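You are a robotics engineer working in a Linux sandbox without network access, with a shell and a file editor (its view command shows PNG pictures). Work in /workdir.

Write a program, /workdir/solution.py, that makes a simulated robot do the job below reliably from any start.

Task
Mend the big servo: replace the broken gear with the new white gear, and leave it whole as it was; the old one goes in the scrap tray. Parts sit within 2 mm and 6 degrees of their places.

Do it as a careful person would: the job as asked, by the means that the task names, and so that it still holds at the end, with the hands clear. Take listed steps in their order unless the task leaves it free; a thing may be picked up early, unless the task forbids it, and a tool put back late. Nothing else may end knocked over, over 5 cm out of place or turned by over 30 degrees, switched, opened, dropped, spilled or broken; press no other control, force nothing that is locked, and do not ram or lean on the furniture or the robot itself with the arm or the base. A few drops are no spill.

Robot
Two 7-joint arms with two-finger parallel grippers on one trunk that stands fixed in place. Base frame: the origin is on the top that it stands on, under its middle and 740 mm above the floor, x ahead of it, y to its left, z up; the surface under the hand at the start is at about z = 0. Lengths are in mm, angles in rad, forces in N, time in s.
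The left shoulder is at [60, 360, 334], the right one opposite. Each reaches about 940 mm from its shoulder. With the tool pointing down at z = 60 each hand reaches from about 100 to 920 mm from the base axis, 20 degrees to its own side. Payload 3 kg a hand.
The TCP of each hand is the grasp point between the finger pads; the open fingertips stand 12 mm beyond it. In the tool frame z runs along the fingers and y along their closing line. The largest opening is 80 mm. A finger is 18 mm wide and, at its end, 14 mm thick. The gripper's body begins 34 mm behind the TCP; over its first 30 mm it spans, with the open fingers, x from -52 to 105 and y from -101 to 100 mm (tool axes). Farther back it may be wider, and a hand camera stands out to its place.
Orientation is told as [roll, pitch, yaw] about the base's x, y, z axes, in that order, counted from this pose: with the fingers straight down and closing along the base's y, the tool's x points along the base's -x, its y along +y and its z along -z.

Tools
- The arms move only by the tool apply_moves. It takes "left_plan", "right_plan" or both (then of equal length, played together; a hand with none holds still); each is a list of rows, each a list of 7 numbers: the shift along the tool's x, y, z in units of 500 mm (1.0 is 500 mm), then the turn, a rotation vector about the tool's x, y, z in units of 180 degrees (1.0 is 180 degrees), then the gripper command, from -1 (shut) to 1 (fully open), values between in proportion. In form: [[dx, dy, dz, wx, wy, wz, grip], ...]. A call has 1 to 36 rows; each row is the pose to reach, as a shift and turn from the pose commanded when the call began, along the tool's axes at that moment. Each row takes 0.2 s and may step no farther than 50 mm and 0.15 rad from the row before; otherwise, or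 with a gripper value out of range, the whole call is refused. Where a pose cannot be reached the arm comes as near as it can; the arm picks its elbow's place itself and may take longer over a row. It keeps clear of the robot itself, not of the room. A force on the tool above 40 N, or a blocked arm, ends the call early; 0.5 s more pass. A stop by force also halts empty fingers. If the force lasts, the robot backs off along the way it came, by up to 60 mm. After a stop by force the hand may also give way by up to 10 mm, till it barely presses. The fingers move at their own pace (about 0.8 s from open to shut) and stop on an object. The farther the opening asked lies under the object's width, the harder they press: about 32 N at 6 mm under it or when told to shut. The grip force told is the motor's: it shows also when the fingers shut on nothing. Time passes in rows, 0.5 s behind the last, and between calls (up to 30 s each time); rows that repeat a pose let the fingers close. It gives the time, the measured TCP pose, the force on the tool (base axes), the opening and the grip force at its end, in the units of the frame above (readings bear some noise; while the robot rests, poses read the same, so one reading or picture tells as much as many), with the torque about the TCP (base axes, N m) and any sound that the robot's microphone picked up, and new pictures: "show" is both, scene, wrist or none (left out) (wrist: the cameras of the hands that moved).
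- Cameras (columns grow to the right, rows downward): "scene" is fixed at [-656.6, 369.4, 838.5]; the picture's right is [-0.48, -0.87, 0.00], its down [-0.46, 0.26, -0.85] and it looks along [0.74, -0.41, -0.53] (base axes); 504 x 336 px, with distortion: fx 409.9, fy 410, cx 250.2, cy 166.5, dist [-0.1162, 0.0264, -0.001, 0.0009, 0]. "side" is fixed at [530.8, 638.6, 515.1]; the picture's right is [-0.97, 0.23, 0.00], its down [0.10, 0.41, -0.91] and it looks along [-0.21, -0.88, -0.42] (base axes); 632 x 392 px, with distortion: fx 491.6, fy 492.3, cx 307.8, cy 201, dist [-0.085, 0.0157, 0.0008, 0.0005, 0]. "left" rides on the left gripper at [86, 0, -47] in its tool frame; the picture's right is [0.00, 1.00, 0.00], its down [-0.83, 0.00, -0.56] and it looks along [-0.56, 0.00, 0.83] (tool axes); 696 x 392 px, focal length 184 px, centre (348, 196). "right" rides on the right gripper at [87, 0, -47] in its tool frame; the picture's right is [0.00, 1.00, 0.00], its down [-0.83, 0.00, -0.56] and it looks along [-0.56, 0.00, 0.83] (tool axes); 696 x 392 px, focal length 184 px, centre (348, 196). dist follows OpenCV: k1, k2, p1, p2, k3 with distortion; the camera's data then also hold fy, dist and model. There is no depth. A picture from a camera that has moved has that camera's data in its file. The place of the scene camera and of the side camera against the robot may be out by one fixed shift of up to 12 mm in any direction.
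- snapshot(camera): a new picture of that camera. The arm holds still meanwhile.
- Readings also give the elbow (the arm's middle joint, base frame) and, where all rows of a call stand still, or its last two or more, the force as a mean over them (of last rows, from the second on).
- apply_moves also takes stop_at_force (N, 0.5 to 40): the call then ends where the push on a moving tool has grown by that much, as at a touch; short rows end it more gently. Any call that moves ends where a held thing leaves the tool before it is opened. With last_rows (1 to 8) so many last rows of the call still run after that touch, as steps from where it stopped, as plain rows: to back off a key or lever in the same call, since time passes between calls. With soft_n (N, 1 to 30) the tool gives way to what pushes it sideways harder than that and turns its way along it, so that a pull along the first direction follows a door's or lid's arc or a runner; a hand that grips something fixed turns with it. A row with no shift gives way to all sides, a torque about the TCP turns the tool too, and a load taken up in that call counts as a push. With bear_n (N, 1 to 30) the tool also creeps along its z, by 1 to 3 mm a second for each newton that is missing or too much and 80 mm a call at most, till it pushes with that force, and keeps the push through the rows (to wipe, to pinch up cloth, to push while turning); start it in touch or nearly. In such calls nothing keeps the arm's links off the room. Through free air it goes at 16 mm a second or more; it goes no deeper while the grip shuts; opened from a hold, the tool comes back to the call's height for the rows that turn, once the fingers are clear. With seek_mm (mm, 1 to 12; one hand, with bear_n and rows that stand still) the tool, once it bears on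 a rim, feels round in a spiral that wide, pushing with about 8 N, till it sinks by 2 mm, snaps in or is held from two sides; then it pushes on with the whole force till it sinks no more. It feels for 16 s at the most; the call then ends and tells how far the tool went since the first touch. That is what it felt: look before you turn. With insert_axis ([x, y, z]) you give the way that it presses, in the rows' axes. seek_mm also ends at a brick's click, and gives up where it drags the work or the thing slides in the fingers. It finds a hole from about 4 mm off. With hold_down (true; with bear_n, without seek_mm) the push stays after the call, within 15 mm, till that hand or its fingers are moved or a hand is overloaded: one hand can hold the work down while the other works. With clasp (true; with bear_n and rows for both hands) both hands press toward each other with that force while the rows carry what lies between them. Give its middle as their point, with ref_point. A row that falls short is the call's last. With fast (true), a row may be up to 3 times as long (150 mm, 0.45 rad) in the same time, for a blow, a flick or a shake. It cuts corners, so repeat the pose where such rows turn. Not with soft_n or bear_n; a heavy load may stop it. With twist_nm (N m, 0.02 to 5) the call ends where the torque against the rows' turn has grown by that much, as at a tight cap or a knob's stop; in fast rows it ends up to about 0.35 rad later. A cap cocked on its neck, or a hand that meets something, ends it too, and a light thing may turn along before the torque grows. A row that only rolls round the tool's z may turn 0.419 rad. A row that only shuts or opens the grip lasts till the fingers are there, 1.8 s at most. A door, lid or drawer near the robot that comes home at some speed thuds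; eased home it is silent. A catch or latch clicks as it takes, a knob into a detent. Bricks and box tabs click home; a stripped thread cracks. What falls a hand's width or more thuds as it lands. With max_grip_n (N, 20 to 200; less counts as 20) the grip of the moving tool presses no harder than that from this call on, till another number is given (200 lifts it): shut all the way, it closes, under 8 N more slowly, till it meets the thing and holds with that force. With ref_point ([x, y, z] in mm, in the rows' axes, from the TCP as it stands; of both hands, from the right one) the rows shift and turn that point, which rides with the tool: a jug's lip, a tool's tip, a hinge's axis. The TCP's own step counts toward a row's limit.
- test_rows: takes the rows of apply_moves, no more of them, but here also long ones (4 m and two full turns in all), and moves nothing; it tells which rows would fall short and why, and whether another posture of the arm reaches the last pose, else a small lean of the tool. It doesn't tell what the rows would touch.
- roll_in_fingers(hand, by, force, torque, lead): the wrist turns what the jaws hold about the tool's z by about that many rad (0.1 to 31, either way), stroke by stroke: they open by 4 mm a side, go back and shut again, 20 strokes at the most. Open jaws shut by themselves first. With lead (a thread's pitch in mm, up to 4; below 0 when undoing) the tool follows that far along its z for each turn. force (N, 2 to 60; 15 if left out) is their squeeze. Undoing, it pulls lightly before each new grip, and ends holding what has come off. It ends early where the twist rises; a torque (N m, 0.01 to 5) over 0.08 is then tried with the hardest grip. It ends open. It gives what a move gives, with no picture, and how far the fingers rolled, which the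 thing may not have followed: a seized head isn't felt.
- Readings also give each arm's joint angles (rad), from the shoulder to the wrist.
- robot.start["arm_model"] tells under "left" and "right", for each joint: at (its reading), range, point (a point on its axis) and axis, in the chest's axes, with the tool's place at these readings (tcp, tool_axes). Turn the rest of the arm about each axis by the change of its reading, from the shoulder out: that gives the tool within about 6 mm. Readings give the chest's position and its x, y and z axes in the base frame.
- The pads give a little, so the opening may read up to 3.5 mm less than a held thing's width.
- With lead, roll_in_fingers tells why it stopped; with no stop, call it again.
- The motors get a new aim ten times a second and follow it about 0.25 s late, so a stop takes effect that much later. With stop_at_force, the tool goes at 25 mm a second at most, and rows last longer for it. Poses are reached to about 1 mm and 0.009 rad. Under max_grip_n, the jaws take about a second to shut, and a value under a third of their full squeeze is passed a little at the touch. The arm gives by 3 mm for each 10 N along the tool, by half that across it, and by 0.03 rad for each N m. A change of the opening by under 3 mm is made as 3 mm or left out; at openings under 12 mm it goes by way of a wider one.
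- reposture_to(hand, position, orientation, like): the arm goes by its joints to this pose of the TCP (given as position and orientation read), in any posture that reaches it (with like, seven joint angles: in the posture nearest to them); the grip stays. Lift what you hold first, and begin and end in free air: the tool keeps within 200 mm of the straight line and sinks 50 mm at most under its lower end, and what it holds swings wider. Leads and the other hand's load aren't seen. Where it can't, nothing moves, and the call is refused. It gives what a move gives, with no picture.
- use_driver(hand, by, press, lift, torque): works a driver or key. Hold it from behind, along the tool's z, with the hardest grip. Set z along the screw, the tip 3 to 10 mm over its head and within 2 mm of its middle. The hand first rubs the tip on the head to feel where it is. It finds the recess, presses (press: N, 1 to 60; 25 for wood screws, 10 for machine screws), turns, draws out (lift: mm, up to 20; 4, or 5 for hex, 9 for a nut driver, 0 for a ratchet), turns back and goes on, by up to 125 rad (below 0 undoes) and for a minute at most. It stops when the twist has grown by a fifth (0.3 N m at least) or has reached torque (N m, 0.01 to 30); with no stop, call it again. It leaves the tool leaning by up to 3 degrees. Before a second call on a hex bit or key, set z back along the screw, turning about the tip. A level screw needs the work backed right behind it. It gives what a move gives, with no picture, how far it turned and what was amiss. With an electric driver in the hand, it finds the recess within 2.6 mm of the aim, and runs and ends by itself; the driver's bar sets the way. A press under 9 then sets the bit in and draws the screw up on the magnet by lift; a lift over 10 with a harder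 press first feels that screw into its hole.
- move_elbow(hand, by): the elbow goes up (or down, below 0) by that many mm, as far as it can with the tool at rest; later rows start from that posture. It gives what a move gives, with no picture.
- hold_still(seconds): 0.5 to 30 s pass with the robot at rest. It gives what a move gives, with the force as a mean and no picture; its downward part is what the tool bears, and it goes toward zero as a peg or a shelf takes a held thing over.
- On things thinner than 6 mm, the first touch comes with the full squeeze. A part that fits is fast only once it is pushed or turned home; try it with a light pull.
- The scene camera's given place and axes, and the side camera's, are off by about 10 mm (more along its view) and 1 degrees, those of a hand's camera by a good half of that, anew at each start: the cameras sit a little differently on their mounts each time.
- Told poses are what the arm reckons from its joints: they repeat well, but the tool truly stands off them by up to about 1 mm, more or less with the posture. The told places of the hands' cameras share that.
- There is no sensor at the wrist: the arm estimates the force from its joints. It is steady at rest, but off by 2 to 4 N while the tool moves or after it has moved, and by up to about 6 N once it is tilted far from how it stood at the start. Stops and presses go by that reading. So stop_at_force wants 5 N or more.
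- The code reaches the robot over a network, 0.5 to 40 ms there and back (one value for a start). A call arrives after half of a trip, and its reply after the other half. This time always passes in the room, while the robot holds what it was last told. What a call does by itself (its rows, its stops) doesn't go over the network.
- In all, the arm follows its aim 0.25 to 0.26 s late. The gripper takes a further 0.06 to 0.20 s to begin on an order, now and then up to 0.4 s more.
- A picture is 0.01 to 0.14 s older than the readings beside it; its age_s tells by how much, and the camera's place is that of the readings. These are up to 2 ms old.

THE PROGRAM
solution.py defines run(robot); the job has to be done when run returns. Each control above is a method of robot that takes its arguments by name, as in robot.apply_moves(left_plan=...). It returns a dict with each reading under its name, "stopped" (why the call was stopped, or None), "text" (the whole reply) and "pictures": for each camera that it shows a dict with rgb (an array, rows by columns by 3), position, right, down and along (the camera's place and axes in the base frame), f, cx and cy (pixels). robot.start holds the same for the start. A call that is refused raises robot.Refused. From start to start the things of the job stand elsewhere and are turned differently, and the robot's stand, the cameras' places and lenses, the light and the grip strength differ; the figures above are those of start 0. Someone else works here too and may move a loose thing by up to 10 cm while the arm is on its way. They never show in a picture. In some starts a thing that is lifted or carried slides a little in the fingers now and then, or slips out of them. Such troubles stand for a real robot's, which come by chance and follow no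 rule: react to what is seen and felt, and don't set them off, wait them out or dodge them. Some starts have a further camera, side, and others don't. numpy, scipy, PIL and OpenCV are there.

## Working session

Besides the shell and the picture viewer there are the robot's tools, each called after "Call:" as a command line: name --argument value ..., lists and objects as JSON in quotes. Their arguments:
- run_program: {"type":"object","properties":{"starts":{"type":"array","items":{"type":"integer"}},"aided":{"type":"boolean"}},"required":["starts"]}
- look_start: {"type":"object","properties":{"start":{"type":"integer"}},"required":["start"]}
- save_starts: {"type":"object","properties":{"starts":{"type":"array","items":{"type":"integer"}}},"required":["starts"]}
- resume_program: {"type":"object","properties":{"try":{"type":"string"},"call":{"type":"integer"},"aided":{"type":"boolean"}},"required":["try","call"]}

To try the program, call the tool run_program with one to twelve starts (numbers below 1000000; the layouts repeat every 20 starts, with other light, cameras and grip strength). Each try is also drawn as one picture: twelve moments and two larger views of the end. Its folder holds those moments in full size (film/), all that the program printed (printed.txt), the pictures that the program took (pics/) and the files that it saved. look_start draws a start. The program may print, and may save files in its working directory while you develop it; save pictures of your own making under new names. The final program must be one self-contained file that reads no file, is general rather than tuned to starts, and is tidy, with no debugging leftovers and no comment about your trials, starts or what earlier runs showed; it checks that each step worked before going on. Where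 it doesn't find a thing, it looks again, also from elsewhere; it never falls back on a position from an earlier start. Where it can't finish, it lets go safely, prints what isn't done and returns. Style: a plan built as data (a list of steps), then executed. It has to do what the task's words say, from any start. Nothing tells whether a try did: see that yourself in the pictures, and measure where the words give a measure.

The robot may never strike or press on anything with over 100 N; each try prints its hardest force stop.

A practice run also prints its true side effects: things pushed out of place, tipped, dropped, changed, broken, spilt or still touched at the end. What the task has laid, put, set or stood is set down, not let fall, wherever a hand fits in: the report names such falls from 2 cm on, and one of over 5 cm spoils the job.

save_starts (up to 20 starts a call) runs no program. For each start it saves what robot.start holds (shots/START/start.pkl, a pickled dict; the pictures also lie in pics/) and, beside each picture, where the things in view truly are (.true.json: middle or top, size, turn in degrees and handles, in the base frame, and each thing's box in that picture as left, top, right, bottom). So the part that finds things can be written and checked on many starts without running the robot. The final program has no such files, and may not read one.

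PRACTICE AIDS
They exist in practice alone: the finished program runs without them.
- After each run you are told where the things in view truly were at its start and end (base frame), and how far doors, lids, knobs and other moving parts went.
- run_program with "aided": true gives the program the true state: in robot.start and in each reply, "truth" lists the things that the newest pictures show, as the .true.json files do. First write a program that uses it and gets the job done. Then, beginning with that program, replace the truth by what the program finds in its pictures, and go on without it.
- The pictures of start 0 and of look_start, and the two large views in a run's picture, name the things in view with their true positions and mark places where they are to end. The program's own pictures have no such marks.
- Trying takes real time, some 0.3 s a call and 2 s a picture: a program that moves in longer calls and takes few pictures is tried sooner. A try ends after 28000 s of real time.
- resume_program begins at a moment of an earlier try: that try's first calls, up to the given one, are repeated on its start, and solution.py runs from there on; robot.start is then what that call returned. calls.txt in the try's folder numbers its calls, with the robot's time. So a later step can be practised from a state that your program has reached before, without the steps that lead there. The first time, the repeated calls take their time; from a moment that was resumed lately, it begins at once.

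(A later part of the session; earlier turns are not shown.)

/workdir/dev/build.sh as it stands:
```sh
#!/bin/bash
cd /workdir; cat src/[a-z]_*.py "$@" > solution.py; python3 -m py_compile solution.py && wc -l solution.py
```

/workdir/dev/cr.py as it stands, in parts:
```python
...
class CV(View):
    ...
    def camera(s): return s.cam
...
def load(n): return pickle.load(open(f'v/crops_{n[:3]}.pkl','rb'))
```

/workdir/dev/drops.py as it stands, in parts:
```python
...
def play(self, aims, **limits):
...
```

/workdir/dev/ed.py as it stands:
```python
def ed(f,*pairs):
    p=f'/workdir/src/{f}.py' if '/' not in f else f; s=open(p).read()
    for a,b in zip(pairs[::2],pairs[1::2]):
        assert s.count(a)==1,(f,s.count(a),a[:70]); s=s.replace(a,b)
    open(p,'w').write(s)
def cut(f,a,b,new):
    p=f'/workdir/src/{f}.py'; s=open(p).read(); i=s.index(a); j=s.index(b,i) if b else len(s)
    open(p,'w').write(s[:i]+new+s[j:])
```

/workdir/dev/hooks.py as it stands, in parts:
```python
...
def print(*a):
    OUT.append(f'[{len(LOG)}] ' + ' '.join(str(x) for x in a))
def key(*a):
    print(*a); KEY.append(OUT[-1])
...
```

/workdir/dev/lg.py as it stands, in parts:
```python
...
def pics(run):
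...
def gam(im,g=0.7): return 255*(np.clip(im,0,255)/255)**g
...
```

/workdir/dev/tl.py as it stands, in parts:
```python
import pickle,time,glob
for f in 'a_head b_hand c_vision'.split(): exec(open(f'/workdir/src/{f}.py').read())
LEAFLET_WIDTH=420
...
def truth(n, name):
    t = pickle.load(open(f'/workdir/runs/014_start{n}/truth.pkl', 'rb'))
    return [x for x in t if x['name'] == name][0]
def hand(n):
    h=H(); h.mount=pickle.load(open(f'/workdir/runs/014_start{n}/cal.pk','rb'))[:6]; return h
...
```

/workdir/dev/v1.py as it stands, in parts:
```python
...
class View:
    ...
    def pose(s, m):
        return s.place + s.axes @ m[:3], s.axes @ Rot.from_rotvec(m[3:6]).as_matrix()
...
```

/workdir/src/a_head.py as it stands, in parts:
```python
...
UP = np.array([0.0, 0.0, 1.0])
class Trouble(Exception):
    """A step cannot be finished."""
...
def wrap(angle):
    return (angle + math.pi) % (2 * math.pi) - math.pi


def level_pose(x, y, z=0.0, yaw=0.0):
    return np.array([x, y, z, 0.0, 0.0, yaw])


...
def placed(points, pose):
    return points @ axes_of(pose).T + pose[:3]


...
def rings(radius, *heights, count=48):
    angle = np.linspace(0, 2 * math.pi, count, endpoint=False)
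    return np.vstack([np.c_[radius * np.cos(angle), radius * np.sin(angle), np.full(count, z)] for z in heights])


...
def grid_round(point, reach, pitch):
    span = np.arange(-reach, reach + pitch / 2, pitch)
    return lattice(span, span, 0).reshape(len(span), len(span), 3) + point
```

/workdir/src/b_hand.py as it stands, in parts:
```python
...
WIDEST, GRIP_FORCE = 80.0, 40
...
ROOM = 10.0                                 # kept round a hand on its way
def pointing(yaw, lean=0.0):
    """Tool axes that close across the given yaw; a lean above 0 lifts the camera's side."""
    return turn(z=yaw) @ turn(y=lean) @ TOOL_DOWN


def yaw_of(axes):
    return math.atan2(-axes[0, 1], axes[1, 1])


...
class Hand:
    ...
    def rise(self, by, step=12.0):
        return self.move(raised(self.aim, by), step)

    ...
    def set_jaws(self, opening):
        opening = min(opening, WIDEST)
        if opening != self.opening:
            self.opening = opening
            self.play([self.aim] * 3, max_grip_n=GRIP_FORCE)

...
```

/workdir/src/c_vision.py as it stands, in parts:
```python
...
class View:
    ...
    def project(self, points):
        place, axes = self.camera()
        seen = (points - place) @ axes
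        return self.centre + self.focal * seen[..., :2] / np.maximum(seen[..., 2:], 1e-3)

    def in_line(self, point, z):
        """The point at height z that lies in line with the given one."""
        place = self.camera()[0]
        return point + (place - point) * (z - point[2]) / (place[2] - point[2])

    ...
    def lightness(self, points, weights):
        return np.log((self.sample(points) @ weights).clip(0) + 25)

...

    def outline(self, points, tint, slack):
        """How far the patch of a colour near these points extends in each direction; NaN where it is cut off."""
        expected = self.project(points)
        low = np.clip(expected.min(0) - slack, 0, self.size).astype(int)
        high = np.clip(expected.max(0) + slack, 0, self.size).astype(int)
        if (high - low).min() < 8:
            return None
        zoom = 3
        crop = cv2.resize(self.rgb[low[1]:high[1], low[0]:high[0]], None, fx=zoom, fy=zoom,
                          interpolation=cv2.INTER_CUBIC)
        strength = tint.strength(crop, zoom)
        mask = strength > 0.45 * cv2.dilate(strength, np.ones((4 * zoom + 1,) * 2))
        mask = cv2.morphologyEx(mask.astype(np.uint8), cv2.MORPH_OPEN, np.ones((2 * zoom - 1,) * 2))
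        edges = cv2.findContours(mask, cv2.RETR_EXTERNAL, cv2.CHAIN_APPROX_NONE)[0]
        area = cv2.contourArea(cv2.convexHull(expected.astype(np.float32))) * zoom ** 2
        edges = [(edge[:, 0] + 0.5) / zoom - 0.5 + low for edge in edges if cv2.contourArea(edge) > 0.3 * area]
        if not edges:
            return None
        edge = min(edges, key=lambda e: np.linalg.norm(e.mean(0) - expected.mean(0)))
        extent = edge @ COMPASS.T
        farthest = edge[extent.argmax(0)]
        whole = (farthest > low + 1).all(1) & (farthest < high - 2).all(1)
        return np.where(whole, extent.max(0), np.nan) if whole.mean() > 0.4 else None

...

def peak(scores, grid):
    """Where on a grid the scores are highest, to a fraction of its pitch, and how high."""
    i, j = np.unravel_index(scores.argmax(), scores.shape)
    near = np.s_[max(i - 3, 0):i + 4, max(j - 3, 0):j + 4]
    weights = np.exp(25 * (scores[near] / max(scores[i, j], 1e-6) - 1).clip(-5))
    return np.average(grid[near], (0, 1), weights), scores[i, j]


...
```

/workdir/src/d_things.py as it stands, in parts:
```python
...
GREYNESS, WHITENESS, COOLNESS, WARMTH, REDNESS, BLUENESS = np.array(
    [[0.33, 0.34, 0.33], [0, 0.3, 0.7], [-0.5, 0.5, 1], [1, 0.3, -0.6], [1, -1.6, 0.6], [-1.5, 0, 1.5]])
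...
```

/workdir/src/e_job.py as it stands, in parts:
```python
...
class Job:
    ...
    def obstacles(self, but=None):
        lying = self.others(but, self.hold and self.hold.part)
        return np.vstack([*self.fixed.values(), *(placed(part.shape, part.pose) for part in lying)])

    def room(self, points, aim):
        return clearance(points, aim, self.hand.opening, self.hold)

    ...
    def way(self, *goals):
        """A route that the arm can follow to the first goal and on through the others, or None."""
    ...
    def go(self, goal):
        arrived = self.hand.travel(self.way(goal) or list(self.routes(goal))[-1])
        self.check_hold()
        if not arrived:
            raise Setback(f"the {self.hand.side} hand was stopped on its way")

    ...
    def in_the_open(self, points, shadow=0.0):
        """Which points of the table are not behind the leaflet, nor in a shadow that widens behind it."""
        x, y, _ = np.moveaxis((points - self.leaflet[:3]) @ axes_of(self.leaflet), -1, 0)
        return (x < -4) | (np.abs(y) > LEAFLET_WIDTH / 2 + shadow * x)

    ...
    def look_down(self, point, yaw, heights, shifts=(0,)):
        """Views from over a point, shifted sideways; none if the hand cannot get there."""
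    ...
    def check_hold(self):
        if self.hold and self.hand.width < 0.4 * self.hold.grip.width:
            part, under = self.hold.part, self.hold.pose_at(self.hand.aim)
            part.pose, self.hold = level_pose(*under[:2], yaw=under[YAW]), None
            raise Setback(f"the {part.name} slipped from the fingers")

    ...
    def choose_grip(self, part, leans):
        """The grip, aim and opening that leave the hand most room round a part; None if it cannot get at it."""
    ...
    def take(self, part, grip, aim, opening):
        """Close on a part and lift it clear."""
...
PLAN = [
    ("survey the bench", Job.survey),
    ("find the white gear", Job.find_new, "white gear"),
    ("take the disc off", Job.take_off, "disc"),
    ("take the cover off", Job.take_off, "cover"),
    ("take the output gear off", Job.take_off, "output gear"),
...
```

View /tmp/a.png

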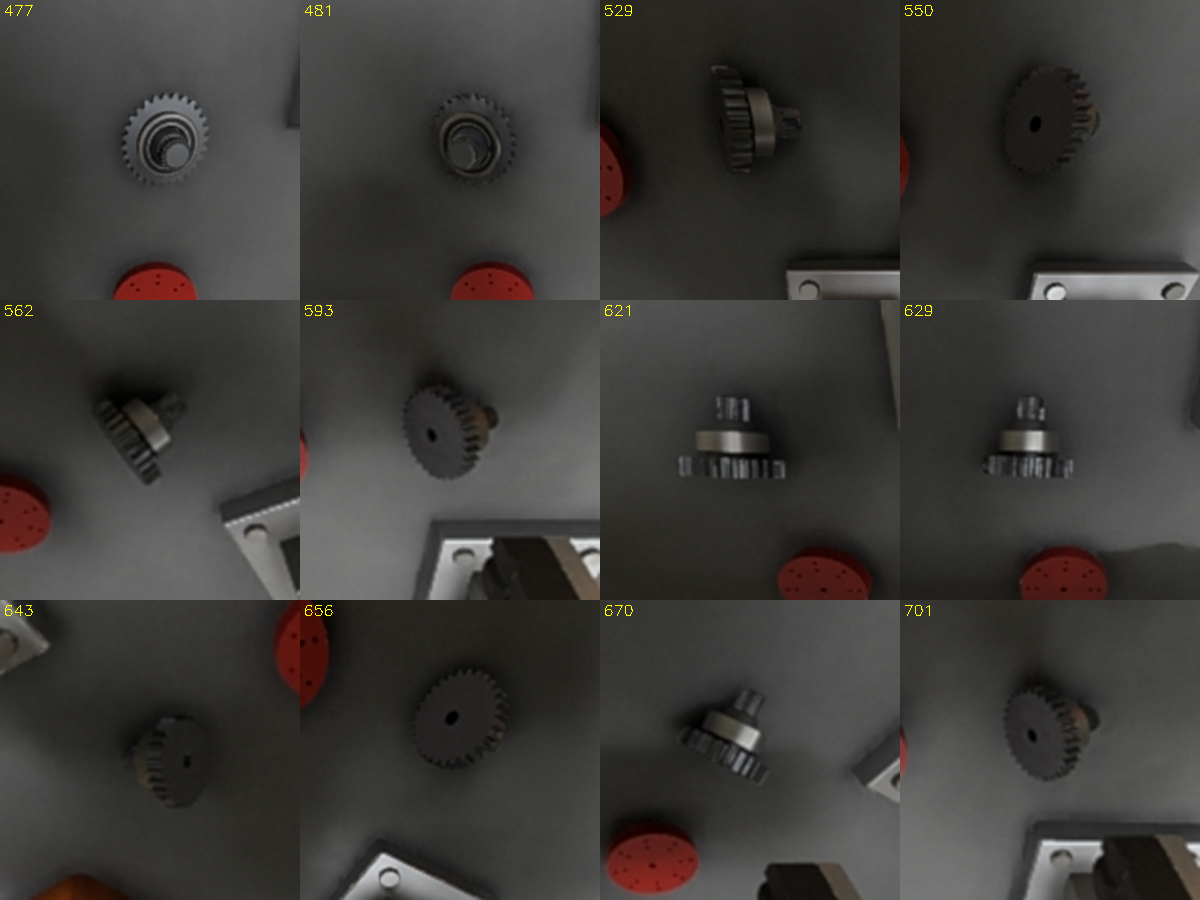

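```bash
cd /workdir; cat dev/drops.py | head -30; python3 - <<'E'
import pickle
L=pickle.load(open('/workdir/runs/048_start289/log.pkl','rb'))
last=None
for i,e in enumerate(L[120:460],121):
    T={t['name']:t for t in e.get('truth') or [] if 'centre' in t}
    s=[(T[k]['centre'],T[k]['tilt']) if k in T else None for k in ('output gear','ball bearing')]
    if s!=last and s[0]: print(i,round(e['time']),s); last=s
E
cat > dev/topple.py <<'E'

# ======== practice: let the output gear fall on its side ========
import random
_set_down = Job.set_down
DONE = []
def set_down(self, aim):
    if self.hold.part.name != 'output gear' or DONE: return _set_down(self, aim)
    DONE.append(1); hand = self.hand; part = self.hold.part
    rnd = random.Random(int(self.rec.start['pictures']['right']['rgb'].sum()))
    for _ in range(300):
        goal = aim[0] * [1, 1, 0] + [rnd.uniform(-SPREAD, SPREAD), rnd.uniform(-SPREAD, SPREAD), 44], pointing(rnd.uniform(-3.14, 3.14), 1.05)
        if self.room(self.obstacles(), goal) > ROOM and self.way(goal): break
    else: key('  >> no tipping aim'); return _set_down(self, aim)
    self.go(goal); hand.set_jaws(24); hand.play([hand.aim] * 5)
    key('  >> TOPPLED', goal[0].round(), round(math.degrees(yaw_of(goal[1]))))
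    if COLLECT:
        self.hold = None; part.pose = level_pose(*goal[0][:2]); hand.rise(40); hand.set_jaws(WIDEST)
        self.look_down(part.pose[:3], self.working_yaw, (110, 150))
        t = self.rec.truth['output gear']; key(t['centre'], t['tilt'], self.rec.truth['ball bearing']['centre'])
        for swing in (0, 1.5, -1.5):
            self.look_down(np.array(t['centre']), self.working_yaw + swing, (95, 120, 150), (-0.22, 0.22))
        for d in ((40, 0, 0), (0, -45, 0), (-30, 30, 0)):
            self.look_down(np.array(t['centre']) + d, self.working_yaw, (110, 150, 180))
        t = self.rec.truth['output gear']; key(t['centre'], t['tilt'], self.rec.truth['ball bearing']['centre'])
        builtins.print(*KEY, sep='\n'); raise Trouble('collected')
    self.check_hold()
Job.set_down = set_down
SPREAD, COLLECT = 30, True
E
dev/build.sh dev/hooks.py dev/topple.py
```

```text
# ======== practice: let parts fall at random moments ========
import random
_play = Hand.play
RND = []
def play(self, aims, **limits):
    job = self.robot.job
    if not RND: RND.append(random.Random(int(self.robot.start['pictures']['right']['rgb'].sum())))
    if job.hold and self is job.hand and len(aims) > 3:
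        for k in range(len(aims)):
            if RND[0].random() < DROP_P:
                name = NAMES.get(job.hold.part.name, job.hold.part.name)
                if k: _play(self, aims[:k])
                self.opening = job.hold.grip.width + 7; at = self.position
                _play(self, (aims[k:k + 2] + [aims[-1]])[:2]); self.opening = 0
                _play(self, [self.aim] * 3)
                key('   DROP', name, at, '/'.join(LOG[-1]['stack'][:3]))
                return False
    return _play(self, aims, **limits)
Hand.play = play
DROP_P = 1 / 90
140 184 [([223.0, 110.0, 11.0], 99), ([222.0, 108.0, 11.0], 99)]
148 195 [([223.0, 110.0, 11.0], 99), None]
151 200 [([223.0, 110.0, 11.0], 99), ([222.0, 108.0, 11.0], 99)]
162 220 [([223.0, 110.0, 11.0], 99), None]
167 231 [([223.0, 110.0, 11.0], 99), ([222.0, 108.0, 11.0], 99)]
175 244 [([223.0, 110.0, 11.0], 99), None]
179 254 [([223.0, 110.0, 11.0], 99), ([222.0, 108.0, 11.0], 99)]
197 286 [([224.0, 110.0, 11.0], 99), ([223.0, 109.0, 11.0], 102)]
236 349 [([224.0, 110.0, 11.0], 99), None]
238 354 [([224.0, 110.0, 11.0], 99), ([223.0, 109.0, 11.0], 102)]
268 399 [([225.0, 110.0, 11.0], 99), ([224.0, 109.0, 12.0], 104)]
279 417 [([225.0, 110.0, 11.0], 99), None]
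288 436 [([225.0, 110.0, 11.0], 99), ([224.0, 109.0, 12.0], 104)]
302 465 [([225.0, 110.0, 11.0], 99), None]
308 479 [([225.0, 110.0, 11.0], 99), ([224.0, 109.0, 12.0], 104)]
362 581 [([225.0, 110.0, 11.0], 99), None]
366 591 [([225.0, 110.0, 11.0], 99), ([224.0, 109.0, 12.0], 104)]
384 624 [([226.0, 111.0, 11.0], 99), ([225.0, 109.0, 11.0], 101)]
401 651 [([226.0, 111.0, 11.0], 99), None]
403 654 [([226.0, 111.0, 11.0], 99), ([225.0, 109.0, 11.0], 101)]
411 667 [([226.0, 111.0, 11.0], 99), None]
413 671 [([226.0, 111.0, 11.0], 99), ([225.0, 109.0, 11.0], 101)]
419 682 [([226.0, 111.0, 11.0], 99), None]
425 692 [([226.0, 111.0, 11.0], 99), ([225.0, 109.0, 11.0], 101)]
454 738 [([212.0, 89.0, 8.0], 117), ([228.0, 84.0, 9.0], 90)]
1491 solution.py
```

Call:
run_program --starts '[351,352,353,354,355,356,357,358]' --aided true

```text
start 351: the program ran to its end; ended at 217 s after 225 calls; force stops 0; side effects: none; picture: runs/051_start351/film.png
truly, at the start (base frame, mm): white gear middle [254.0, 210.0, 11.0], turned -113.0 degrees; gear cover middle [253.0, 50.0, 63.0], turned -90.0 degrees; servo disc middle [253.0, 33.0, 84.0], turned -90.0 degrees; scrap tray top [317.0, -134.0, 4.0], turned -78.0 degrees; servo leaflet middle [519.0, -68.0, 133.0], turned -101.0 degrees; scrap tray middle [317.0, -134.0, 10.0], turned -78.0 degrees
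truly, at the end (base frame, mm): white gear middle [254.0, 210.0, 11.0], turned -113.0 degrees; output gear middle [188.0, 12.0, 12.0], turned 116.0 degrees; ball bearing middle [188.0, 12.0, 8.0], turned 116.0 degrees; gear cover middle [361.0, 80.0, 15.0], turned 30.0 degrees; servo disc middle [140.0, 141.0, 5.0], turned -61.0 degrees; scrap tray top [317.0, -134.0, 4.0], turned -78.0 degrees
[126]   >> TOPPLED [200. -14.  44.] -65
[132] [188.0, 12.0, 12.0] 0 [188.0, 12.0, 8.0]
[152] [188.0, 12.0, 12.0] 0 [188.0, 12.0, 8.0]
calls 159 cpu 5 setbacks 0 | [152] Stopped: collected. Not done: take the output gear off; take the brass gear off; put the broken gear in the tray; put the white gear on; put the brass gear back; put the output gear back; put the cover back; put the disc back; see that the broken gear is still in the tray; clear the hands

start 352: the program ran to its end; ended at 185 s after 212 calls; force stops 0; side effects: none; picture: runs/051_start352/film.png
truly, at the start (base frame, mm): white gear middle [304.0, 239.0, 15.0], turned -84.0 degrees; gear cover middle [253.0, 50.0, 63.0], turned -90.0 degrees; servo disc middle [253.0, 33.0, 84.0], turned -90.0 degrees; scrap tray top [337.0, -43.0, 4.0], turned -151.0 degrees; number six rib middle [487.0, 483.0, 18.0], turned -180.0 degrees; number three rib middle [454.0, 476.0, 18.0], turned -180.0 degrees; servo leaflet middle [537.0, 100.0, 133.0], turned -95.0 degrees; number eight rib middle [421.0, 487.0, 18.0], turned -180.0 degrees; number one rib middle [388.0, 472.0, 18.0], turned -180.0 degrees; number five rib middle [355.0, 481.0, 18.0], turned -180.0 degrees; number nine rib middle [322.0, 490.0, 18.0], turned -180.0 degrees; scrap tray middle [337.0, -43.0, 10.0], turned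 -151.0 degrees; number two rib middle [289.0, 474.0, 18.0], turned -180.0 degrees; number seven rib middle [256.0, 485.0, 18.0], turned -180.0 degrees; number four rib middle [223.0, 478.0, 18.0], turned -180.0 degrees
truly, at the end (base frame, mm): black gear middle [253.0, 52.0, 53.0], turned -90.0 degrees; white gear middle [304.0, 239.0, 15.0], turned -84.0 degrees; brass gear middle [253.0, 52.0, 63.0], turned -90.0 degrees; output gear middle [370.0, -276.0, 12.0], turned -72.0 degrees; ball bearing middle [370.0, -276.0, 8.0], turned -69.0 degrees; gear cover middle [141.0, 119.0, 15.0], turned -62.0 degrees; servo disc middle [440.0, -261.0, 5.0], turned -90.0 degrees; broken gear middle [253.0, 33.0, 58.0], turned -90.0 degrees; scrap tray top [337.0, -43.0, 4.0], turned -151.0 degrees
[124]   >> TOPPLED [ 362. -246.   44.] 109
[128] [370.0, -276.0, 12.0] 0 [370.0, -276.0, 8.0]
[146] [370.0, -276.0, 12.0] 0 [370.0, -276.0, 8.0]
calls 150 cpu 6 setbacks 0 | [146] Stopped: collected. Not done: take the output gear off; take the brass gear off; put the broken gear in the tray; put the white gear on; put the brass gear back; put the output gear back; put the cover back; put the disc back; see that the broken gear is still in the tray; clear the hands

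start 353: the program ran to its end; ended at 210 s after 225 calls; force stops 0; side effects: none; picture: runs/051_start353/film.png
truly, at the start (base frame, mm): white gear middle [233.0, 222.0, 15.0], turned -77.0 degrees; gear cover middle [253.0, 50.0, 63.0], turned -90.0 degrees; servo disc middle [253.0, 33.0, 84.0], turned -90.0 degrees; scrap tray top [188.0, -119.0, 4.0], turned -80.0 degrees; servo leaflet middle [534.0, 105.0, 133.0], turned -105.0 degrees; number six rib middle [487.0, 483.0, 18.0], turned -180.0 degrees; number three rib middle [454.0, 476.0, 18.0], turned 180.0 degrees; number eight rib middle [421.0, 487.0, 18.0], turned -180.0 degrees; number one rib middle [388.0, 471.0, 18.0], turned 180.0 degrees; number five rib middle [355.0, 480.0, 18.0], turned -180.0 degrees
truly, at the end (base frame, mm): white gear middle [233.0, 222.0, 15.0], turned -77.0 degrees; brass gear middle [253.0, 52.0, 63.0], turned -90.0 degrees; output gear middle [404.0, -212.0, 12.0], turned -23.0 degrees; ball bearing middle [404.0, -212.0, 8.0], turned -22.0 degrees; gear cover middle [140.0, 120.0, 15.0], turned -62.0 degrees; servo disc middle [440.0, -260.0, 5.0], turned -90.0 degrees; broken gear middle [253.0, 33.0, 58.0], turned -90.0 degrees; scrap tray top [188.0, -119.0, 4.0], turned -80.0 degrees
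[124]   >> TOPPLED [ 378. -200.   44.] 155
[130] [404.0, -212.0, 12.0] 0 [404.0, -212.0, 8.0]
[155] [404.0, -212.0, 12.0] 0 [404.0, -212.0, 8.0]
calls 159 cpu 6 setbacks 0 | [155] Stopped: collected. Not done: take the output gear off; take the brass gear off; put the broken gear in the tray; put the white gear on; put the brass gear back; put the output gear back; put the cover back; put the disc back; see that the broken gear is still in the tray; clear the hands

start 354: the program ran to its end; ended at 571 s after 574 calls; force stops 0; side effects: none; picture: runs/051_start354/film.png
truly, at the start (base frame, mm): white gear middle [267.0, 232.0, 11.0], turned -102.0 degrees; gear cover middle [253.0, 50.0, 63.0], turned -90.0 degrees; servo disc middle [253.0, 33.0, 84.0], turned -90.0 degrees; scrap tray top [256.0, -114.0, 4.0], turned -64.0 degrees; servo leaflet middle [509.0, 36.0, 133.0], turned -96.0 degrees; number six rib middle [487.0, 483.0, 18.0], turned -180.0 degrees; number three rib middle [454.0, 476.0, 18.0], turned -180.0 degrees; number eight rib middle [421.0, 487.0, 18.0], turned -180.0 degrees; number one rib middle [388.0, 472.0, 18.0], turned -180.0 degrees; scrap tray middle [256.0, -114.0, 10.0], turned -64.0 degrees; number five rib middle [355.0, 481.0, 18.0], turned -180.0 degrees
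truly, at the end (base frame, mm): white gear middle [253.0, 33.0, 58.0], turned -42.0 degrees; gear cover middle [253.0, 50.0, 63.0], turned -90.0 degrees; servo disc middle [253.0, 33.0, 84.0], turned -91.0 degrees; broken gear middle [264.0, -111.0, 9.0], turned -160.0 degrees; scrap tray top [256.0, -114.0, 4.0], turned -64.0 degrees
calls 458 cpu 11 setbacks 0 | [458] The servo is mended.

start 355: the program ran to its end; ended at 185 s after 210 calls; force stops 0; side effects: none; picture: runs/051_start355/film.png
truly, at the start (base frame, mm): white gear middle [243.0, 225.0, 15.0], turned -57.0 degrees; gear cover middle [253.0, 50.0, 63.0], turned -90.0 degrees; servo disc middle [253.0, 33.0, 84.0], turned -90.0 degrees; scrap tray top [241.0, -187.0, 4.0], turned -91.0 degrees; servo leaflet middle [517.0, -39.0, 133.0], turned -101.0 degrees; scrap tray middle [241.0, -187.0, 10.0], turned -91.0 degrees; number six rib middle [487.0, 483.0, 18.0], turned -180.0 degrees; number three rib middle [454.0, 476.0, 18.0], turned 180.0 degrees; number eight rib middle [421.0, 487.0, 18.0], turned -180.0 degrees; number one rib middle [388.0, 471.0, 18.0], turned 180.0 degrees; number five rib middle [355.0, 480.0, 18.0], turned -180.0 degrees
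truly, at the end (base frame, mm): black gear middle [253.0, 52.0, 53.0], turned -90.0 degrees; white gear middle [243.0, 225.0, 15.0], turned -57.0 degrees; brass gear middle [253.0, 52.0, 63.0], turned -90.0 degrees; output gear middle [343.0, 50.0, 12.0], turned -87.0 degrees; ball bearing middle [344.0, 49.0, 8.0], turned -91.0 degrees; gear cover middle [140.0, 121.0, 15.0], turned -62.0 degrees; servo disc middle [299.0, -79.0, 5.0], turned -90.0 degrees; broken gear middle [253.0, 33.0, 58.0], turned -90.0 degrees; scrap tray top [241.0, -187.0, 4.0], turned -91.0 degrees
[119]   >> TOPPLED [342.  79.  44.] 96
[123] [343.0, 50.0, 12.0] 0 [344.0, 49.0, 8.0]
[141] [343.0, 50.0, 12.0] 0 [344.0, 49.0, 8.0]
calls 148 cpu 6 setbacks 0 | [141] Stopped: collected. Not done: take the output gear off; take the brass gear off; put the broken gear in the tray; put the white gear on; put the brass gear back; put the output gear back; put the cover back; put the disc back; see that the broken gear is still in the tray; clear the hands

start 356: the program ran to its end; ended at 642 s after 625 calls; force stops 0; side effects: none; picture: runs/051_start356/film.png
truly, at the start (base frame, mm): white gear middle [273.0, 236.0, 16.0], turned -88.0 degrees; gear cover middle [253.0, 50.0, 63.0], turned -90.0 degrees; servo disc middle [253.0, 33.0, 84.0], turned -90.0 degrees; scrap tray top [275.0, -108.0, 4.0], turned 162.0 degrees; servo leaflet middle [477.0, 6.0, 133.0], turned -98.0 degrees; number six rib middle [487.0, 483.0, 18.0], turned -180.0 degrees; number three rib middle [454.0, 476.0, 18.0], turned -180.0 degrees; number eight rib middle [421.0, 487.0, 18.0], turned -180.0 degrees; number one rib middle [388.0, 472.0, 18.0], turned -180.0 degrees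; scrap tray middle [275.0, -108.0, 10.0], turned 162.0 degrees; number five rib middle [355.0, 481.0, 18.0], turned -180.0 degrees
truly, at the end (base frame, mm): white gear middle [253.0, 33.0, 58.0], turned -137.0 degrees; gear cover middle [253.0, 50.0, 63.0], turned -90.0 degrees; servo disc middle [253.0, 33.0, 84.0], turned -92.0 degrees; broken gear middle [275.0, -108.0, 9.0], turned -152.0 degrees; scrap tray top [275.0, -108.0, 4.0], turned 162.0 degrees
calls 502 cpu 12 setbacks 0 | [502] The servo is mended.

start 357: the program ran to its end; ended at 195 s after 217 calls; force stops 0; side effects: none; picture: runs/051_start357/film.png
truly, at the start (base frame, mm): white gear middle [280.0, 169.0, 11.0], turned -78.0 degrees; gear cover middle [203.0, 0.0, 63.0], turned -90.0 degrees; servo disc middle [203.0, -17.0, 84.0], turned -90.0 degrees; scrap tray top [192.0, -244.0, 4.0], turned -52.0 degrees; servo leaflet middle [471.0, -92.0, 133.0], turned -99.0 degrees; scrap tray middle [192.0, -244.0, 10.0], turned -52.0 degrees
truly, at the end (base frame, mm): white gear middle [280.0, 169.0, 11.0], turned -78.0 degrees; brass gear middle [203.0, 2.0, 63.0], turned -90.0 degrees; output gear middle [271.0, -7.0, 12.0], turned -97.0 degrees; gear cover middle [440.0, 259.0, 15.0], turned -90.0 degrees; servo disc middle [300.0, -100.0, 5.0], turned 178.0 degrees; broken gear middle [203.0, -17.0, 58.0], turned -88.0 degrees; scrap tray top [192.0, -244.0, 4.0], turned -52.0 degrees
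[124]   >> TOPPLED [277.  21.  44.] 78
[128] [271.0, -7.0, 12.0] 0 [271.0, -7.0, 8.0]
[146] [271.0, -7.0, 12.0] 0 [271.0, -7.0, 8.0]
calls 155 cpu 6 setbacks 0 | [146] Stopped: collected. Not done: take the output gear off; take the brass gear off; put the broken gear in the tray; put the white gear on; put the brass gear back; put the output gear back; put the cover back; put the disc back; see that the broken gear is still in the tray; clear the hands

start 358: the program ran to its end; ended at 210 s after 226 calls; force stops 0; side effects: none; picture: runs/051_start358/film.png
truly, at the start (base frame, mm): white gear middle [204.0, 194.0, 11.0], turned -99.0 degrees; gear cover middle [203.0, 50.0, 63.0], turned -90.0 degrees; servo disc middle [203.0, 33.0, 84.0], turned -90.0 degrees; scrap tray top [108.0, -119.0, 4.0], turned -59.0 degrees; servo leaflet middle [488.0, -1.0, 133.0], turned -103.0 degrees
truly, at the end (base frame, mm): black gear middle [203.0, 52.0, 53.0], turned -90.0 degrees; white gear middle [204.0, 194.0, 11.0], turned -99.0 degrees; brass gear middle [203.0, 52.0, 63.0], turned -90.0 degrees; output gear middle [345.0, 73.0, 12.0], turned -75.0 degrees; ball bearing middle [345.0, 73.0, 8.0], turned -75.0 degrees; gear cover middle [380.0, -341.0, 15.0], turned -90.0 degrees; servo disc middle [260.0, -80.0, 5.0], turned -90.0 degrees; broken gear middle [203.0, 33.0, 58.0], turned -90.0 degrees; scrap tray top [108.0, -119.0, 4.0], turned -59.0 degrees
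[132]   >> TOPPLED [337. 103.  44.] 101
[136] [345.0, 73.0, 12.0] 0 [345.0, 73.0, 8.0]
[154] [345.0, 73.0, 12.0] 0 [345.0, 73.0, 8.0]
calls 162 cpu 5 setbacks 0 | [154] Stopped: collected. Not done: take the output gear off; take the brass gear off; put the broken gear in the tray; put the white gear on; put the brass gear back; put the output gear back; put the cover back; put the disc back; see that the broken gear is still in the tray; clear the hands
```

```bash
cd /workdir; cat > dev/topple.py <<'E'

# ======== practice: let the output gear fall on its side ========
import random
_take_off = Job.take_off
DONE = []
def take_off(self, name):
    _take_off(self, name)
    if name != 'output gear' or DONE: return
    DONE.append(1); hand = self.hand; part = self.parts[name]
    rnd = random.Random(int(self.rec.start['pictures']['right']['rgb'].sum()))
    choice = self.choose_grip(part, (-0.4,))
    if not choice: key('  >> no grip'); return
    self.take(part, *choice)
    for k in range(1500):
        s = 30 + k / 8
        goal = part.pose[:3] * [1, 1, 0] + [rnd.uniform(-s, s), rnd.uniform(-s, s), 42], pointing(rnd.uniform(-3.14, 3.14), 1.1)
        if self.in_the_open(goal[0], 1.2) and self.room(self.obstacles(), goal) > ROOM and self.way(goal): break
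    else: key('  >> no tipping aim'); raise Trouble('none')
    self.go(goal); hand.set_jaws(24); hand.play([hand.aim] * 5)
    key('  >> TOPPLED', goal[0].round(), round(math.degrees(yaw_of(goal[1]))))
    if COLLECT:
        self.hold = None; part.pose = level_pose(*goal[0][:2]); hand.rise(40); hand.set_jaws(WIDEST)
        self.look_down(part.pose[:3], self.working_yaw, (110, 150))
        t = self.rec.truth['output gear']
        for swing in (0, 1.5, -1.5):
            self.look_down(np.array(t['centre']), self.working_yaw + swing, (95, 120, 150), (-0.22, 0.22))
        for d in ((40, 0, 0), (0, -45, 0), (-30, 30, 0)):
            self.look_down(np.array(t['centre']) + d, self.working_yaw, (110, 150, 180))
        t = self.rec.truth['output gear']; key(t['centre'], t['tilt'], self.rec.truth['ball bearing']['centre'])
        builtins.print(*KEY, sep='\n'); PLAN[:] = []; raise Trouble('collected')
    hand.set_jaws(0); self.check_hold()
for i, s in enumerate(PLAN):
    if s[1] is _take_off: PLAN[i] = (s[0], take_off, *s[2:])
COLLECT = True
E
dev/build.sh dev/hooks.py dev/topple.py
```

```text
1497 solution.py
```

Call:
run_program --starts '[360,363,365,368,369,377,378]' --aided true

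```text
start 360: the program ran to its end; ended at 252 s after 272 calls; force stops 0; side effects: none; picture: runs/052_start360/film.png
truly, at the start (base frame, mm): white gear middle [265.0, 83.0, 11.0], turned -77.0 degrees; gear cover middle [253.0, -50.0, 63.0], turned -90.0 degrees; servo disc middle [253.0, -67.0, 84.0], turned -90.0 degrees; scrap tray top [108.0, -111.0, 4.0], turned 113.0 degrees; servo leaflet middle [563.0, -43.0, 133.0], turned -73.0 degrees
truly, at the end (base frame, mm): black gear middle [253.0, -48.0, 53.0], turned -90.0 degrees; white gear middle [265.0, 83.0, 11.0], turned -77.0 degrees; brass gear middle [253.0, -48.0, 63.0], turned -90.0 degrees; output gear middle [326.0, -50.0, 8.0], turned 18.0 degrees; gear cover middle [380.0, -240.0, 15.0], turned -90.0 degrees; servo disc middle [380.0, -141.0, 5.0], turned -90.0 degrees; broken gear middle [253.0, -67.0, 58.0], turned -90.0 degrees; scrap tray top [108.0, -111.0, 4.0], turned 113.0 degrees; number six rib middle [487.0, 383.0, 18.0], turned -180.0 degrees; number three rib middle [454.0, 376.0, 18.0], turned -180.0 degrees
[169]   >> TOPPLED [327. -56.  42.] -68
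[192] [326.0, -50.0, 8.0] 117 [326.0, -48.0, 9.0]
calls 200 cpu 10 setbacks 0 | [192] Stopped: collected. Not done:

start 363: the program ran to its end; ended at 244 s after 247 calls; force stops 0; side effects: none; picture: runs/052_start363/film.png
truly, at the start (base frame, mm): white gear middle [257.0, 193.0, 11.0], turned -97.0 degrees; gear cover middle [253.0, 50.0, 63.0], turned -90.0 degrees; servo disc middle [253.0, 33.0, 84.0], turned -90.0 degrees; scrap tray top [229.0, -176.0, 4.0], turned -102.0 degrees; servo leaflet middle [535.0, 104.0, 133.0], turned -81.0 degrees; number three rib middle [454.0, 476.0, 18.0], turned -180.0 degrees; number six rib middle [487.0, 483.0, 18.0], turned -180.0 degrees; number eight rib middle [421.0, 487.0, 18.0], turned -180.0 degrees; number one rib middle [388.0, 472.0, 18.0], turned -180.0 degrees; number five rib middle [355.0, 481.0, 18.0], turned -180.0 degrees; number nine rib middle [322.0, 490.0, 18.0], turned -180.0 degrees
truly, at the end (base frame, mm): black gear middle [253.0, 52.0, 53.0], turned -90.0 degrees; white gear middle [257.0, 193.0, 11.0], turned -97.0 degrees; brass gear middle [253.0, 52.0, 63.0], turned -90.0 degrees; output gear middle [428.0, -188.0, 8.0], turned 147.0 degrees; gear cover middle [440.0, -281.0, 15.0], turned -90.0 degrees; servo disc middle [340.0, -80.0, 5.0], turned -90.0 degrees; broken gear middle [253.0, 33.0, 58.0], turned -90.0 degrees; scrap tray top [229.0, -176.0, 4.0], turned -102.0 degrees
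[150]   >> TOPPLED [ 419. -184.   42.] 169
[176] [428.0, -188.0, 8.0] 117 [429.0, -188.0, 9.0]
calls 179 cpu 10 setbacks 0 | [176] Stopped: collected. Not done:

start 365: the program ran to its end; ended at 235 s after 244 calls; force stops 0; side effects: none; picture: runs/052_start365/film.png
truly, at the start (base frame, mm): white gear middle [228.0, 162.0, 11.0], turned -97.0 degrees; gear cover middle [253.0, 0.0, 63.0], turned -90.0 degrees; servo disc middle [253.0, -17.0, 84.0], turned -90.0 degrees; scrap tray top [173.0, -208.0, 4.0], turned -80.0 degrees; servo leaflet middle [531.0, -56.0, 133.0], turned -104.0 degrees
truly, at the end (base frame, mm): black gear middle [253.0, 2.0, 53.0], turned -90.0 degrees; white gear middle [228.0, 162.0, 11.0], turned -97.0 degrees; brass gear middle [253.0, 2.0, 63.0], turned -90.0 degrees; output gear middle [426.0, 58.0, 8.0], turned -129.0 degrees; gear cover middle [120.0, 140.0, 15.0], turned -90.0 degrees; servo disc middle [320.0, -120.0, 5.0], turned -61.0 degrees; broken gear middle [253.0, -17.0, 58.0], turned -90.0 degrees; scrap tray top [173.0, -208.0, 4.0], turned -80.0 degrees; number six rib middle [487.0, 433.0, 18.0], turned -180.0 degrees
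[148]   >> TOPPLED [420.  64.  42.] 145
[170] [426.0, 58.0, 8.0] 117 [427.0, 57.0, 9.0]
calls 174 cpu 8 setbacks 0 | [170] Stopped: collected. Not done:

start 368: the program ran to its end; ended at 576 s after 613 calls; force stops 0; side effects: none; picture: runs/052_start368/film.png
truly, at the start (base frame, mm): white gear middle [217.0, 238.0, 15.0], turned -92.0 degrees; gear cover middle [253.0, 50.0, 63.0], turned -90.0 degrees; servo disc middle [253.0, 33.0, 84.0], turned -90.0 degrees; scrap tray top [268.0, -113.0, 4.0], turned -163.0 degrees; servo leaflet middle [556.0, -49.0, 133.0], turned -87.0 degrees; number six rib middle [487.0, 483.0, 18.0], turned -180.0 degrees; number three rib middle [454.0, 476.0, 18.0], turned 180.0 degrees; number eight rib middle [421.0, 487.0, 18.0], turned -180.0 degrees; number one rib middle [388.0, 471.0, 18.0], turned 180.0 degrees
truly, at the end (base frame, mm): white gear middle [253.0, 33.0, 58.0], turned -92.0 degrees; gear cover middle [253.0, 50.0, 63.0], turned -90.0 degrees; servo disc middle [253.0, 33.0, 84.0], turned -90.0 degrees; broken gear middle [266.0, -113.0, 9.0], turned -74.0 degrees; scrap tray top [268.0, -113.0, 4.0], turned -163.0 degrees
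calls 491 cpu 14 setbacks 0 | [491] The servo is mended.

start 369: the program ran to its end; ended at 253 s after 258 calls; force stops 0; side effects: none; picture: runs/052_start369/film.png
truly, at the start (base frame, mm): white gear middle [255.0, 143.0, 15.0], turned -65.0 degrees; gear cover middle [203.0, 0.0, 63.0], turned -90.0 degrees; servo disc middle [203.0, -17.0, 84.0], turned -90.0 degrees; scrap tray top [148.0, -212.0, 4.0], turned -78.0 degrees; servo leaflet middle [460.0, -32.0, 133.0], turned -96.0 degrees; number six rib middle [437.0, 433.0, 18.0], turned -180.0 degrees; number three rib middle [404.0, 426.0, 18.0], turned -180.0 degrees
truly, at the end (base frame, mm): white gear middle [255.0, 143.0, 15.0], turned -65.0 degrees; brass gear middle [203.0, 2.0, 63.0], turned -90.0 degrees; gear cover middle [80.0, 181.0, 15.0], turned -90.0 degrees; servo disc middle [280.0, -104.0, 5.0], turned 178.0 degrees; scrap tray top [148.0, -212.0, 4.0], turned -78.0 degrees
[159]   >> TOPPLED [271.  39.  42.] 99
[181] [273.0, 32.0, 8.0] 117 [274.0, 30.0, 9.0]
calls 188 cpu 10 setbacks 0 | [181] Stopped: collected. Not done:

start 377: the program ran to its end; ended at 249 s after 256 calls; force stops 0; side effects: none; picture: runs/052_start377/film.png
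truly, at the start (base frame, mm): white gear middle [280.0, 169.0, 11.0], turned -78.0 degrees; gear cover middle [203.0, 0.0, 63.0], turned -90.0 degrees; servo disc middle [203.0, -17.0, 84.0], turned -90.0 degrees; scrap tray top [192.0, -244.0, 4.0], turned -52.0 degrees; servo leaflet middle [471.0, -92.0, 133.0], turned -99.0 degrees
truly, at the end (base frame, mm): white gear middle [280.0, 169.0, 11.0], turned -78.0 degrees; brass gear middle [203.0, 2.0, 63.0], turned -90.0 degrees; output gear middle [271.0, 14.0, 8.0], turned 172.0 degrees; gear cover middle [400.0, 281.0, 15.0], turned -90.0 degrees; servo disc middle [300.0, -100.0, 5.0], turned 178.0 degrees; broken gear middle [203.0, -17.0, 58.0], turned -90.0 degrees; scrap tray top [192.0, -244.0, 4.0], turned -52.0 degrees
[159]   >> TOPPLED [271.  22.  42.] 88
[181] [271.0, 14.0, 8.0] 117 [270.0, 12.0, 9.0]
calls 188 cpu 9 setbacks 0 | [181] Stopped: collected. Not done:

start 378: the program ran to its end; ended at 365 s after 376 calls; force stops 0; side effects: none; picture: runs/052_start378/film.png
truly, at the start (base frame, mm): white gear middle [204.0, 195.0, 11.0], turned -99.0 degrees; gear cover middle [203.0, 50.0, 63.0], turned -90.0 degrees; servo disc middle [203.0, 33.0, 84.0], turned -90.0 degrees; scrap tray top [108.0, -119.0, 4.0], turned -59.0 degrees; servo leaflet middle [488.0, -1.0, 133.0], turned -103.0 degrees; number six rib middle [437.0, 483.0, 18.0], turned -180.0 degrees; number three rib middle [404.0, 476.0, 18.0], turned -180.0 degrees; number eight rib middle [371.0, 487.0, 18.0], turned -180.0 degrees; number one rib middle [338.0, 472.0, 18.0], turned -180.0 degrees; number five rib middle [305.0, 481.0, 18.0], turned -180.0 degrees; number nine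 rib middle [272.0, 490.0, 18.0], turned -180.0 degrees; number two rib middle [239.0, 474.0, 18.0], turned -180.0 degrees; number seven rib middle [206.0, 485.0, 18.0], turned -180.0 degrees
truly, at the end (base frame, mm): black gear middle [203.0, 52.0, 53.0], turned -90.0 degrees; white gear middle [204.0, 195.0, 11.0], turned -99.0 degrees; brass gear middle [203.0, 52.0, 63.0], turned -90.0 degrees; output gear middle [316.0, 86.0, 8.0], turned 166.0 degrees; ball bearing middle [316.0, 84.0, 9.0], turned 162.0 degrees; gear cover middle [81.0, 181.0, 15.0], turned -90.0 degrees; servo disc middle [260.0, -80.0, 5.0], turned -90.0 degrees; broken gear middle [203.0, 33.0, 58.0], turned -84.0 degrees; scrap tray top [108.0, -119.0, 4.0], turned -59.0 degrees
[243]   >> TOPPLED [316.  96.  42.] 96
[265] [316.0, 86.0, 8.0] 117 [316.0, 84.0, 9.0]
calls 272 cpu 14 setbacks 3 | [265] Stopped: collected. Not done:
```

```bash
cd /workdir; cat > /tmp/p.py <<'E'
exec(open('dev/ed.py').read())
ed('c_vision', '''        return point + (place - point) * (z - point[2]) / (place[2] - point[2])''',
'''        return point + (place - point) * (z - point[..., 2:]) / (place[2] - point[..., 2:])''',
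'''    def outline(self, points, tint, slack):
''', '''    def sketch_scores(self, grid, solids):
        """How well the edges round each point of a level grid follow those of some solids round its middle."""
        pitch, middle, size = grid[1, 0, 0] - grid[0, 0, 0], grid.mean((0, 1)), 28
        sketch = np.zeros((2 * size + 1,) * 2, np.float32)
        solids = sorted(solids, key=lambda solid: -np.linalg.norm(solid.mean(0) - self.camera()[0]))
        for shade, solid in enumerate(solids, 1):
            corners = (self.in_line(solid, middle[Z]) - middle)[:, 1::-1] / pitch + size
            cv2.fillConvexPoly(sketch, cv2.convexHull(corners.round().astype(np.int32)), shade)
        kernels = edge_directions(sketch, 0.2)
        kernels /= np.linalg.norm(kernels, axis=0).sum()
        return sum(cv2.filter2D(seen, -1, kernel, borderType=cv2.BORDER_CONSTANT)
                   for seen, kernel in zip(edge_directions(self.lightness(grid, GREYNESS), 0.015), kernels))

    def outline(self, points, tint, slack):
''',
'''def peak(scores, grid):''', '''def edge_directions(image, faint):
    """The directions of an image's edges, doubled so that it does not matter which side is the lighter one."""
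    x, y = np.gradient(cv2.GaussianBlur(image, (0, 0), 1.0))
    return np.array([x * x - y * y, 2 * x * y]) / (x * x + y * y + faint ** 2)


def peak(scores, grid):''')
E
python3 /tmp/p.py; cat > dev/q44.py <<'E'
exec(open('/workdir/dev/lg.py').read())
SOL=[rings(1.6,-0.2),rings(12.5,0),rings(12.5,0,5),rings(9,5.5,11.5),rings(4,12,24)]
def lying(p,h):
    pose=np.r_[0,0,0,-2.04*math.sin(h),2.04*math.cos(h),0]; pose[:3]=p-placed(8*UP,pose); return pose
def best(views,middle,reach,hs):
    grid=grid_round(middle,round((reach+24)/.8)*.8,0.8); m=np.linalg.norm(grid-middle,axis=-1)<reach*1.42
    m=(np.abs(grid-middle).max(-1)<reach)
    r=[(*peak(np.mean([v.sketch_scores(grid,[placed(s,lying(middle,h)) for s in SOL]) for v in views],0)*m,grid)[::-1],h) for h in hs]
    return sorted(r,key=lambda t:-t[0])
if __name__=='__main__':
  ims=[]
  for s in (360,363,365,369,377,378):
    V=[v for v in pics(f'052_start{s}')][-10:]; t=[v.truth['output gear'] for v in V if 'output gear' in v.truth][-1]; c=np.array([*t['centre'][:2],9.8])
    t0=time.time(); hs=np.radians(np.arange(0,360,10))
    r=best(V[1:5],c,12,hs); sc,p,h=r[0]; alt=[x for x in r if abs(wrap(x[2]-h))>0.6][0]
    print(s,'4 views %.2f'%sc,(placed(12*UP,lying(p,h))-t['centre']).round(1),round(math.degrees(h)),'alt %.2f %d'%(alt[0],math.degrees(alt[2])),'t %.1f'%(time.time()-t0), 'pairs',[(round(float(x[0]),2),round(math.degrees(x[2]))) for x in (best(V[i:i+2],c,12,hs)[0] for i in (1,3,5))])
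    out=[]
    for views in ([V[0]],[V[7]],[V[8]],[V[9]],V[1:3]):
        tiles=grid_round(c+[9,-7,0],70,35).reshape(-1,3)
        r=[best(views,m,18,hs[::2])[0] for m in tiles]
        out.append('%.2f/%.2f'%(max([0]+[x[0] for x in r if np.linalg.norm(x[1]-c)<12]),max(x[0] for x in r if np.linalg.norm(x[1]-c)>25)))
    print('    true/false',out)
    for v in V[1:7:2]+V[1:3][1:]:
        u=v.project(c); k=5; im=cv2.getRectSubPix(v.rgb,(70,70),tuple(map(float,u))); im=cv2.resize(gam(im),None,fx=3,fy=3,interpolation=cv2.INTER_CUBIC)
        for so in SOL:
            q=(v.project(placed(so,lying(p,h)))-u+35)*3; cv2.polylines(im,[cv2.convexHull(q.astype(np.int32))],True,(255,0,0))
        ims.append(im)
  cv2.imwrite('/tmp/a.png',np.vstack([np.hstack(ims[i:i+8]) for i in range(0,24,8)])[...,::-1])
E
python3 dev/q44.py
```

```text
360 4 views 0.34 [-0.8 -0.2 -0. ] 290 alt 0.33 160 t 0.7 pairs [(0.36, 300), (0.34, 290), (0.41, 290)]
    true/false ['0.36/0.41', '0.42/0.36', '0.44/0.46', '0.50/0.40', '0.33/0.37']
363 4 views 0.35 [-0.4  2.2 -0. ] 160 alt 0.31 210 t 0.6 pairs [(0.38, 180), (0.35, 160), (0.31, 170)]
    true/false ['0.34/0.34', '0.41/0.36', '0.40/0.38', '0.35/0.32', '0.35/0.32']
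365 4 views 0.34 [-0.6  0.5 -0. ] 150 alt 0.29 190 t 0.4 pairs [(0.36, 160), (0.33, 140), (0.37, 150)]
    true/false ['0.33/0.36', '0.35/0.32', '0.33/0.42', '0.40/0.41', '0.35/0.33']
369 4 views 0.36 [ 1.  -0.4 -0. ] 100 alt 0.29 50 t 0.6 pairs [(0.35, 100), (0.36, 100), (0.32, 110)]
    true/false ['0.31/0.48', '0.33/0.43', '0.34/0.42', '0.30/0.35', '0.32/0.30']
377 4 views 0.32 [ 1.6 -0.5 -0. ] 80 alt 0.28 29 t 0.6 pairs [(0.31, 90), (0.33, 80), (0.32, 80)]
    true/false ['0.29/0.43', '0.44/0.34', '0.37/0.45', '0.41/0.36', '0.30/0.39']
378 4 views 0.32 [ 1.  -0.2 -0. ] 90 alt 0.29 140 t 0.5 pairs [(0.36, 90), (0.36, 90), (0.36, 90)]
    true/false ['0.36/0.34', '0.36/0.30', '0.29/0.41', '0.37/0.36', '0.38/0.29'][ WARN:0@94.270] global loadsave.cpp:1063 imwrite_ Unsupported depth image for selected encoder is fallbacked to CV_8U.
```

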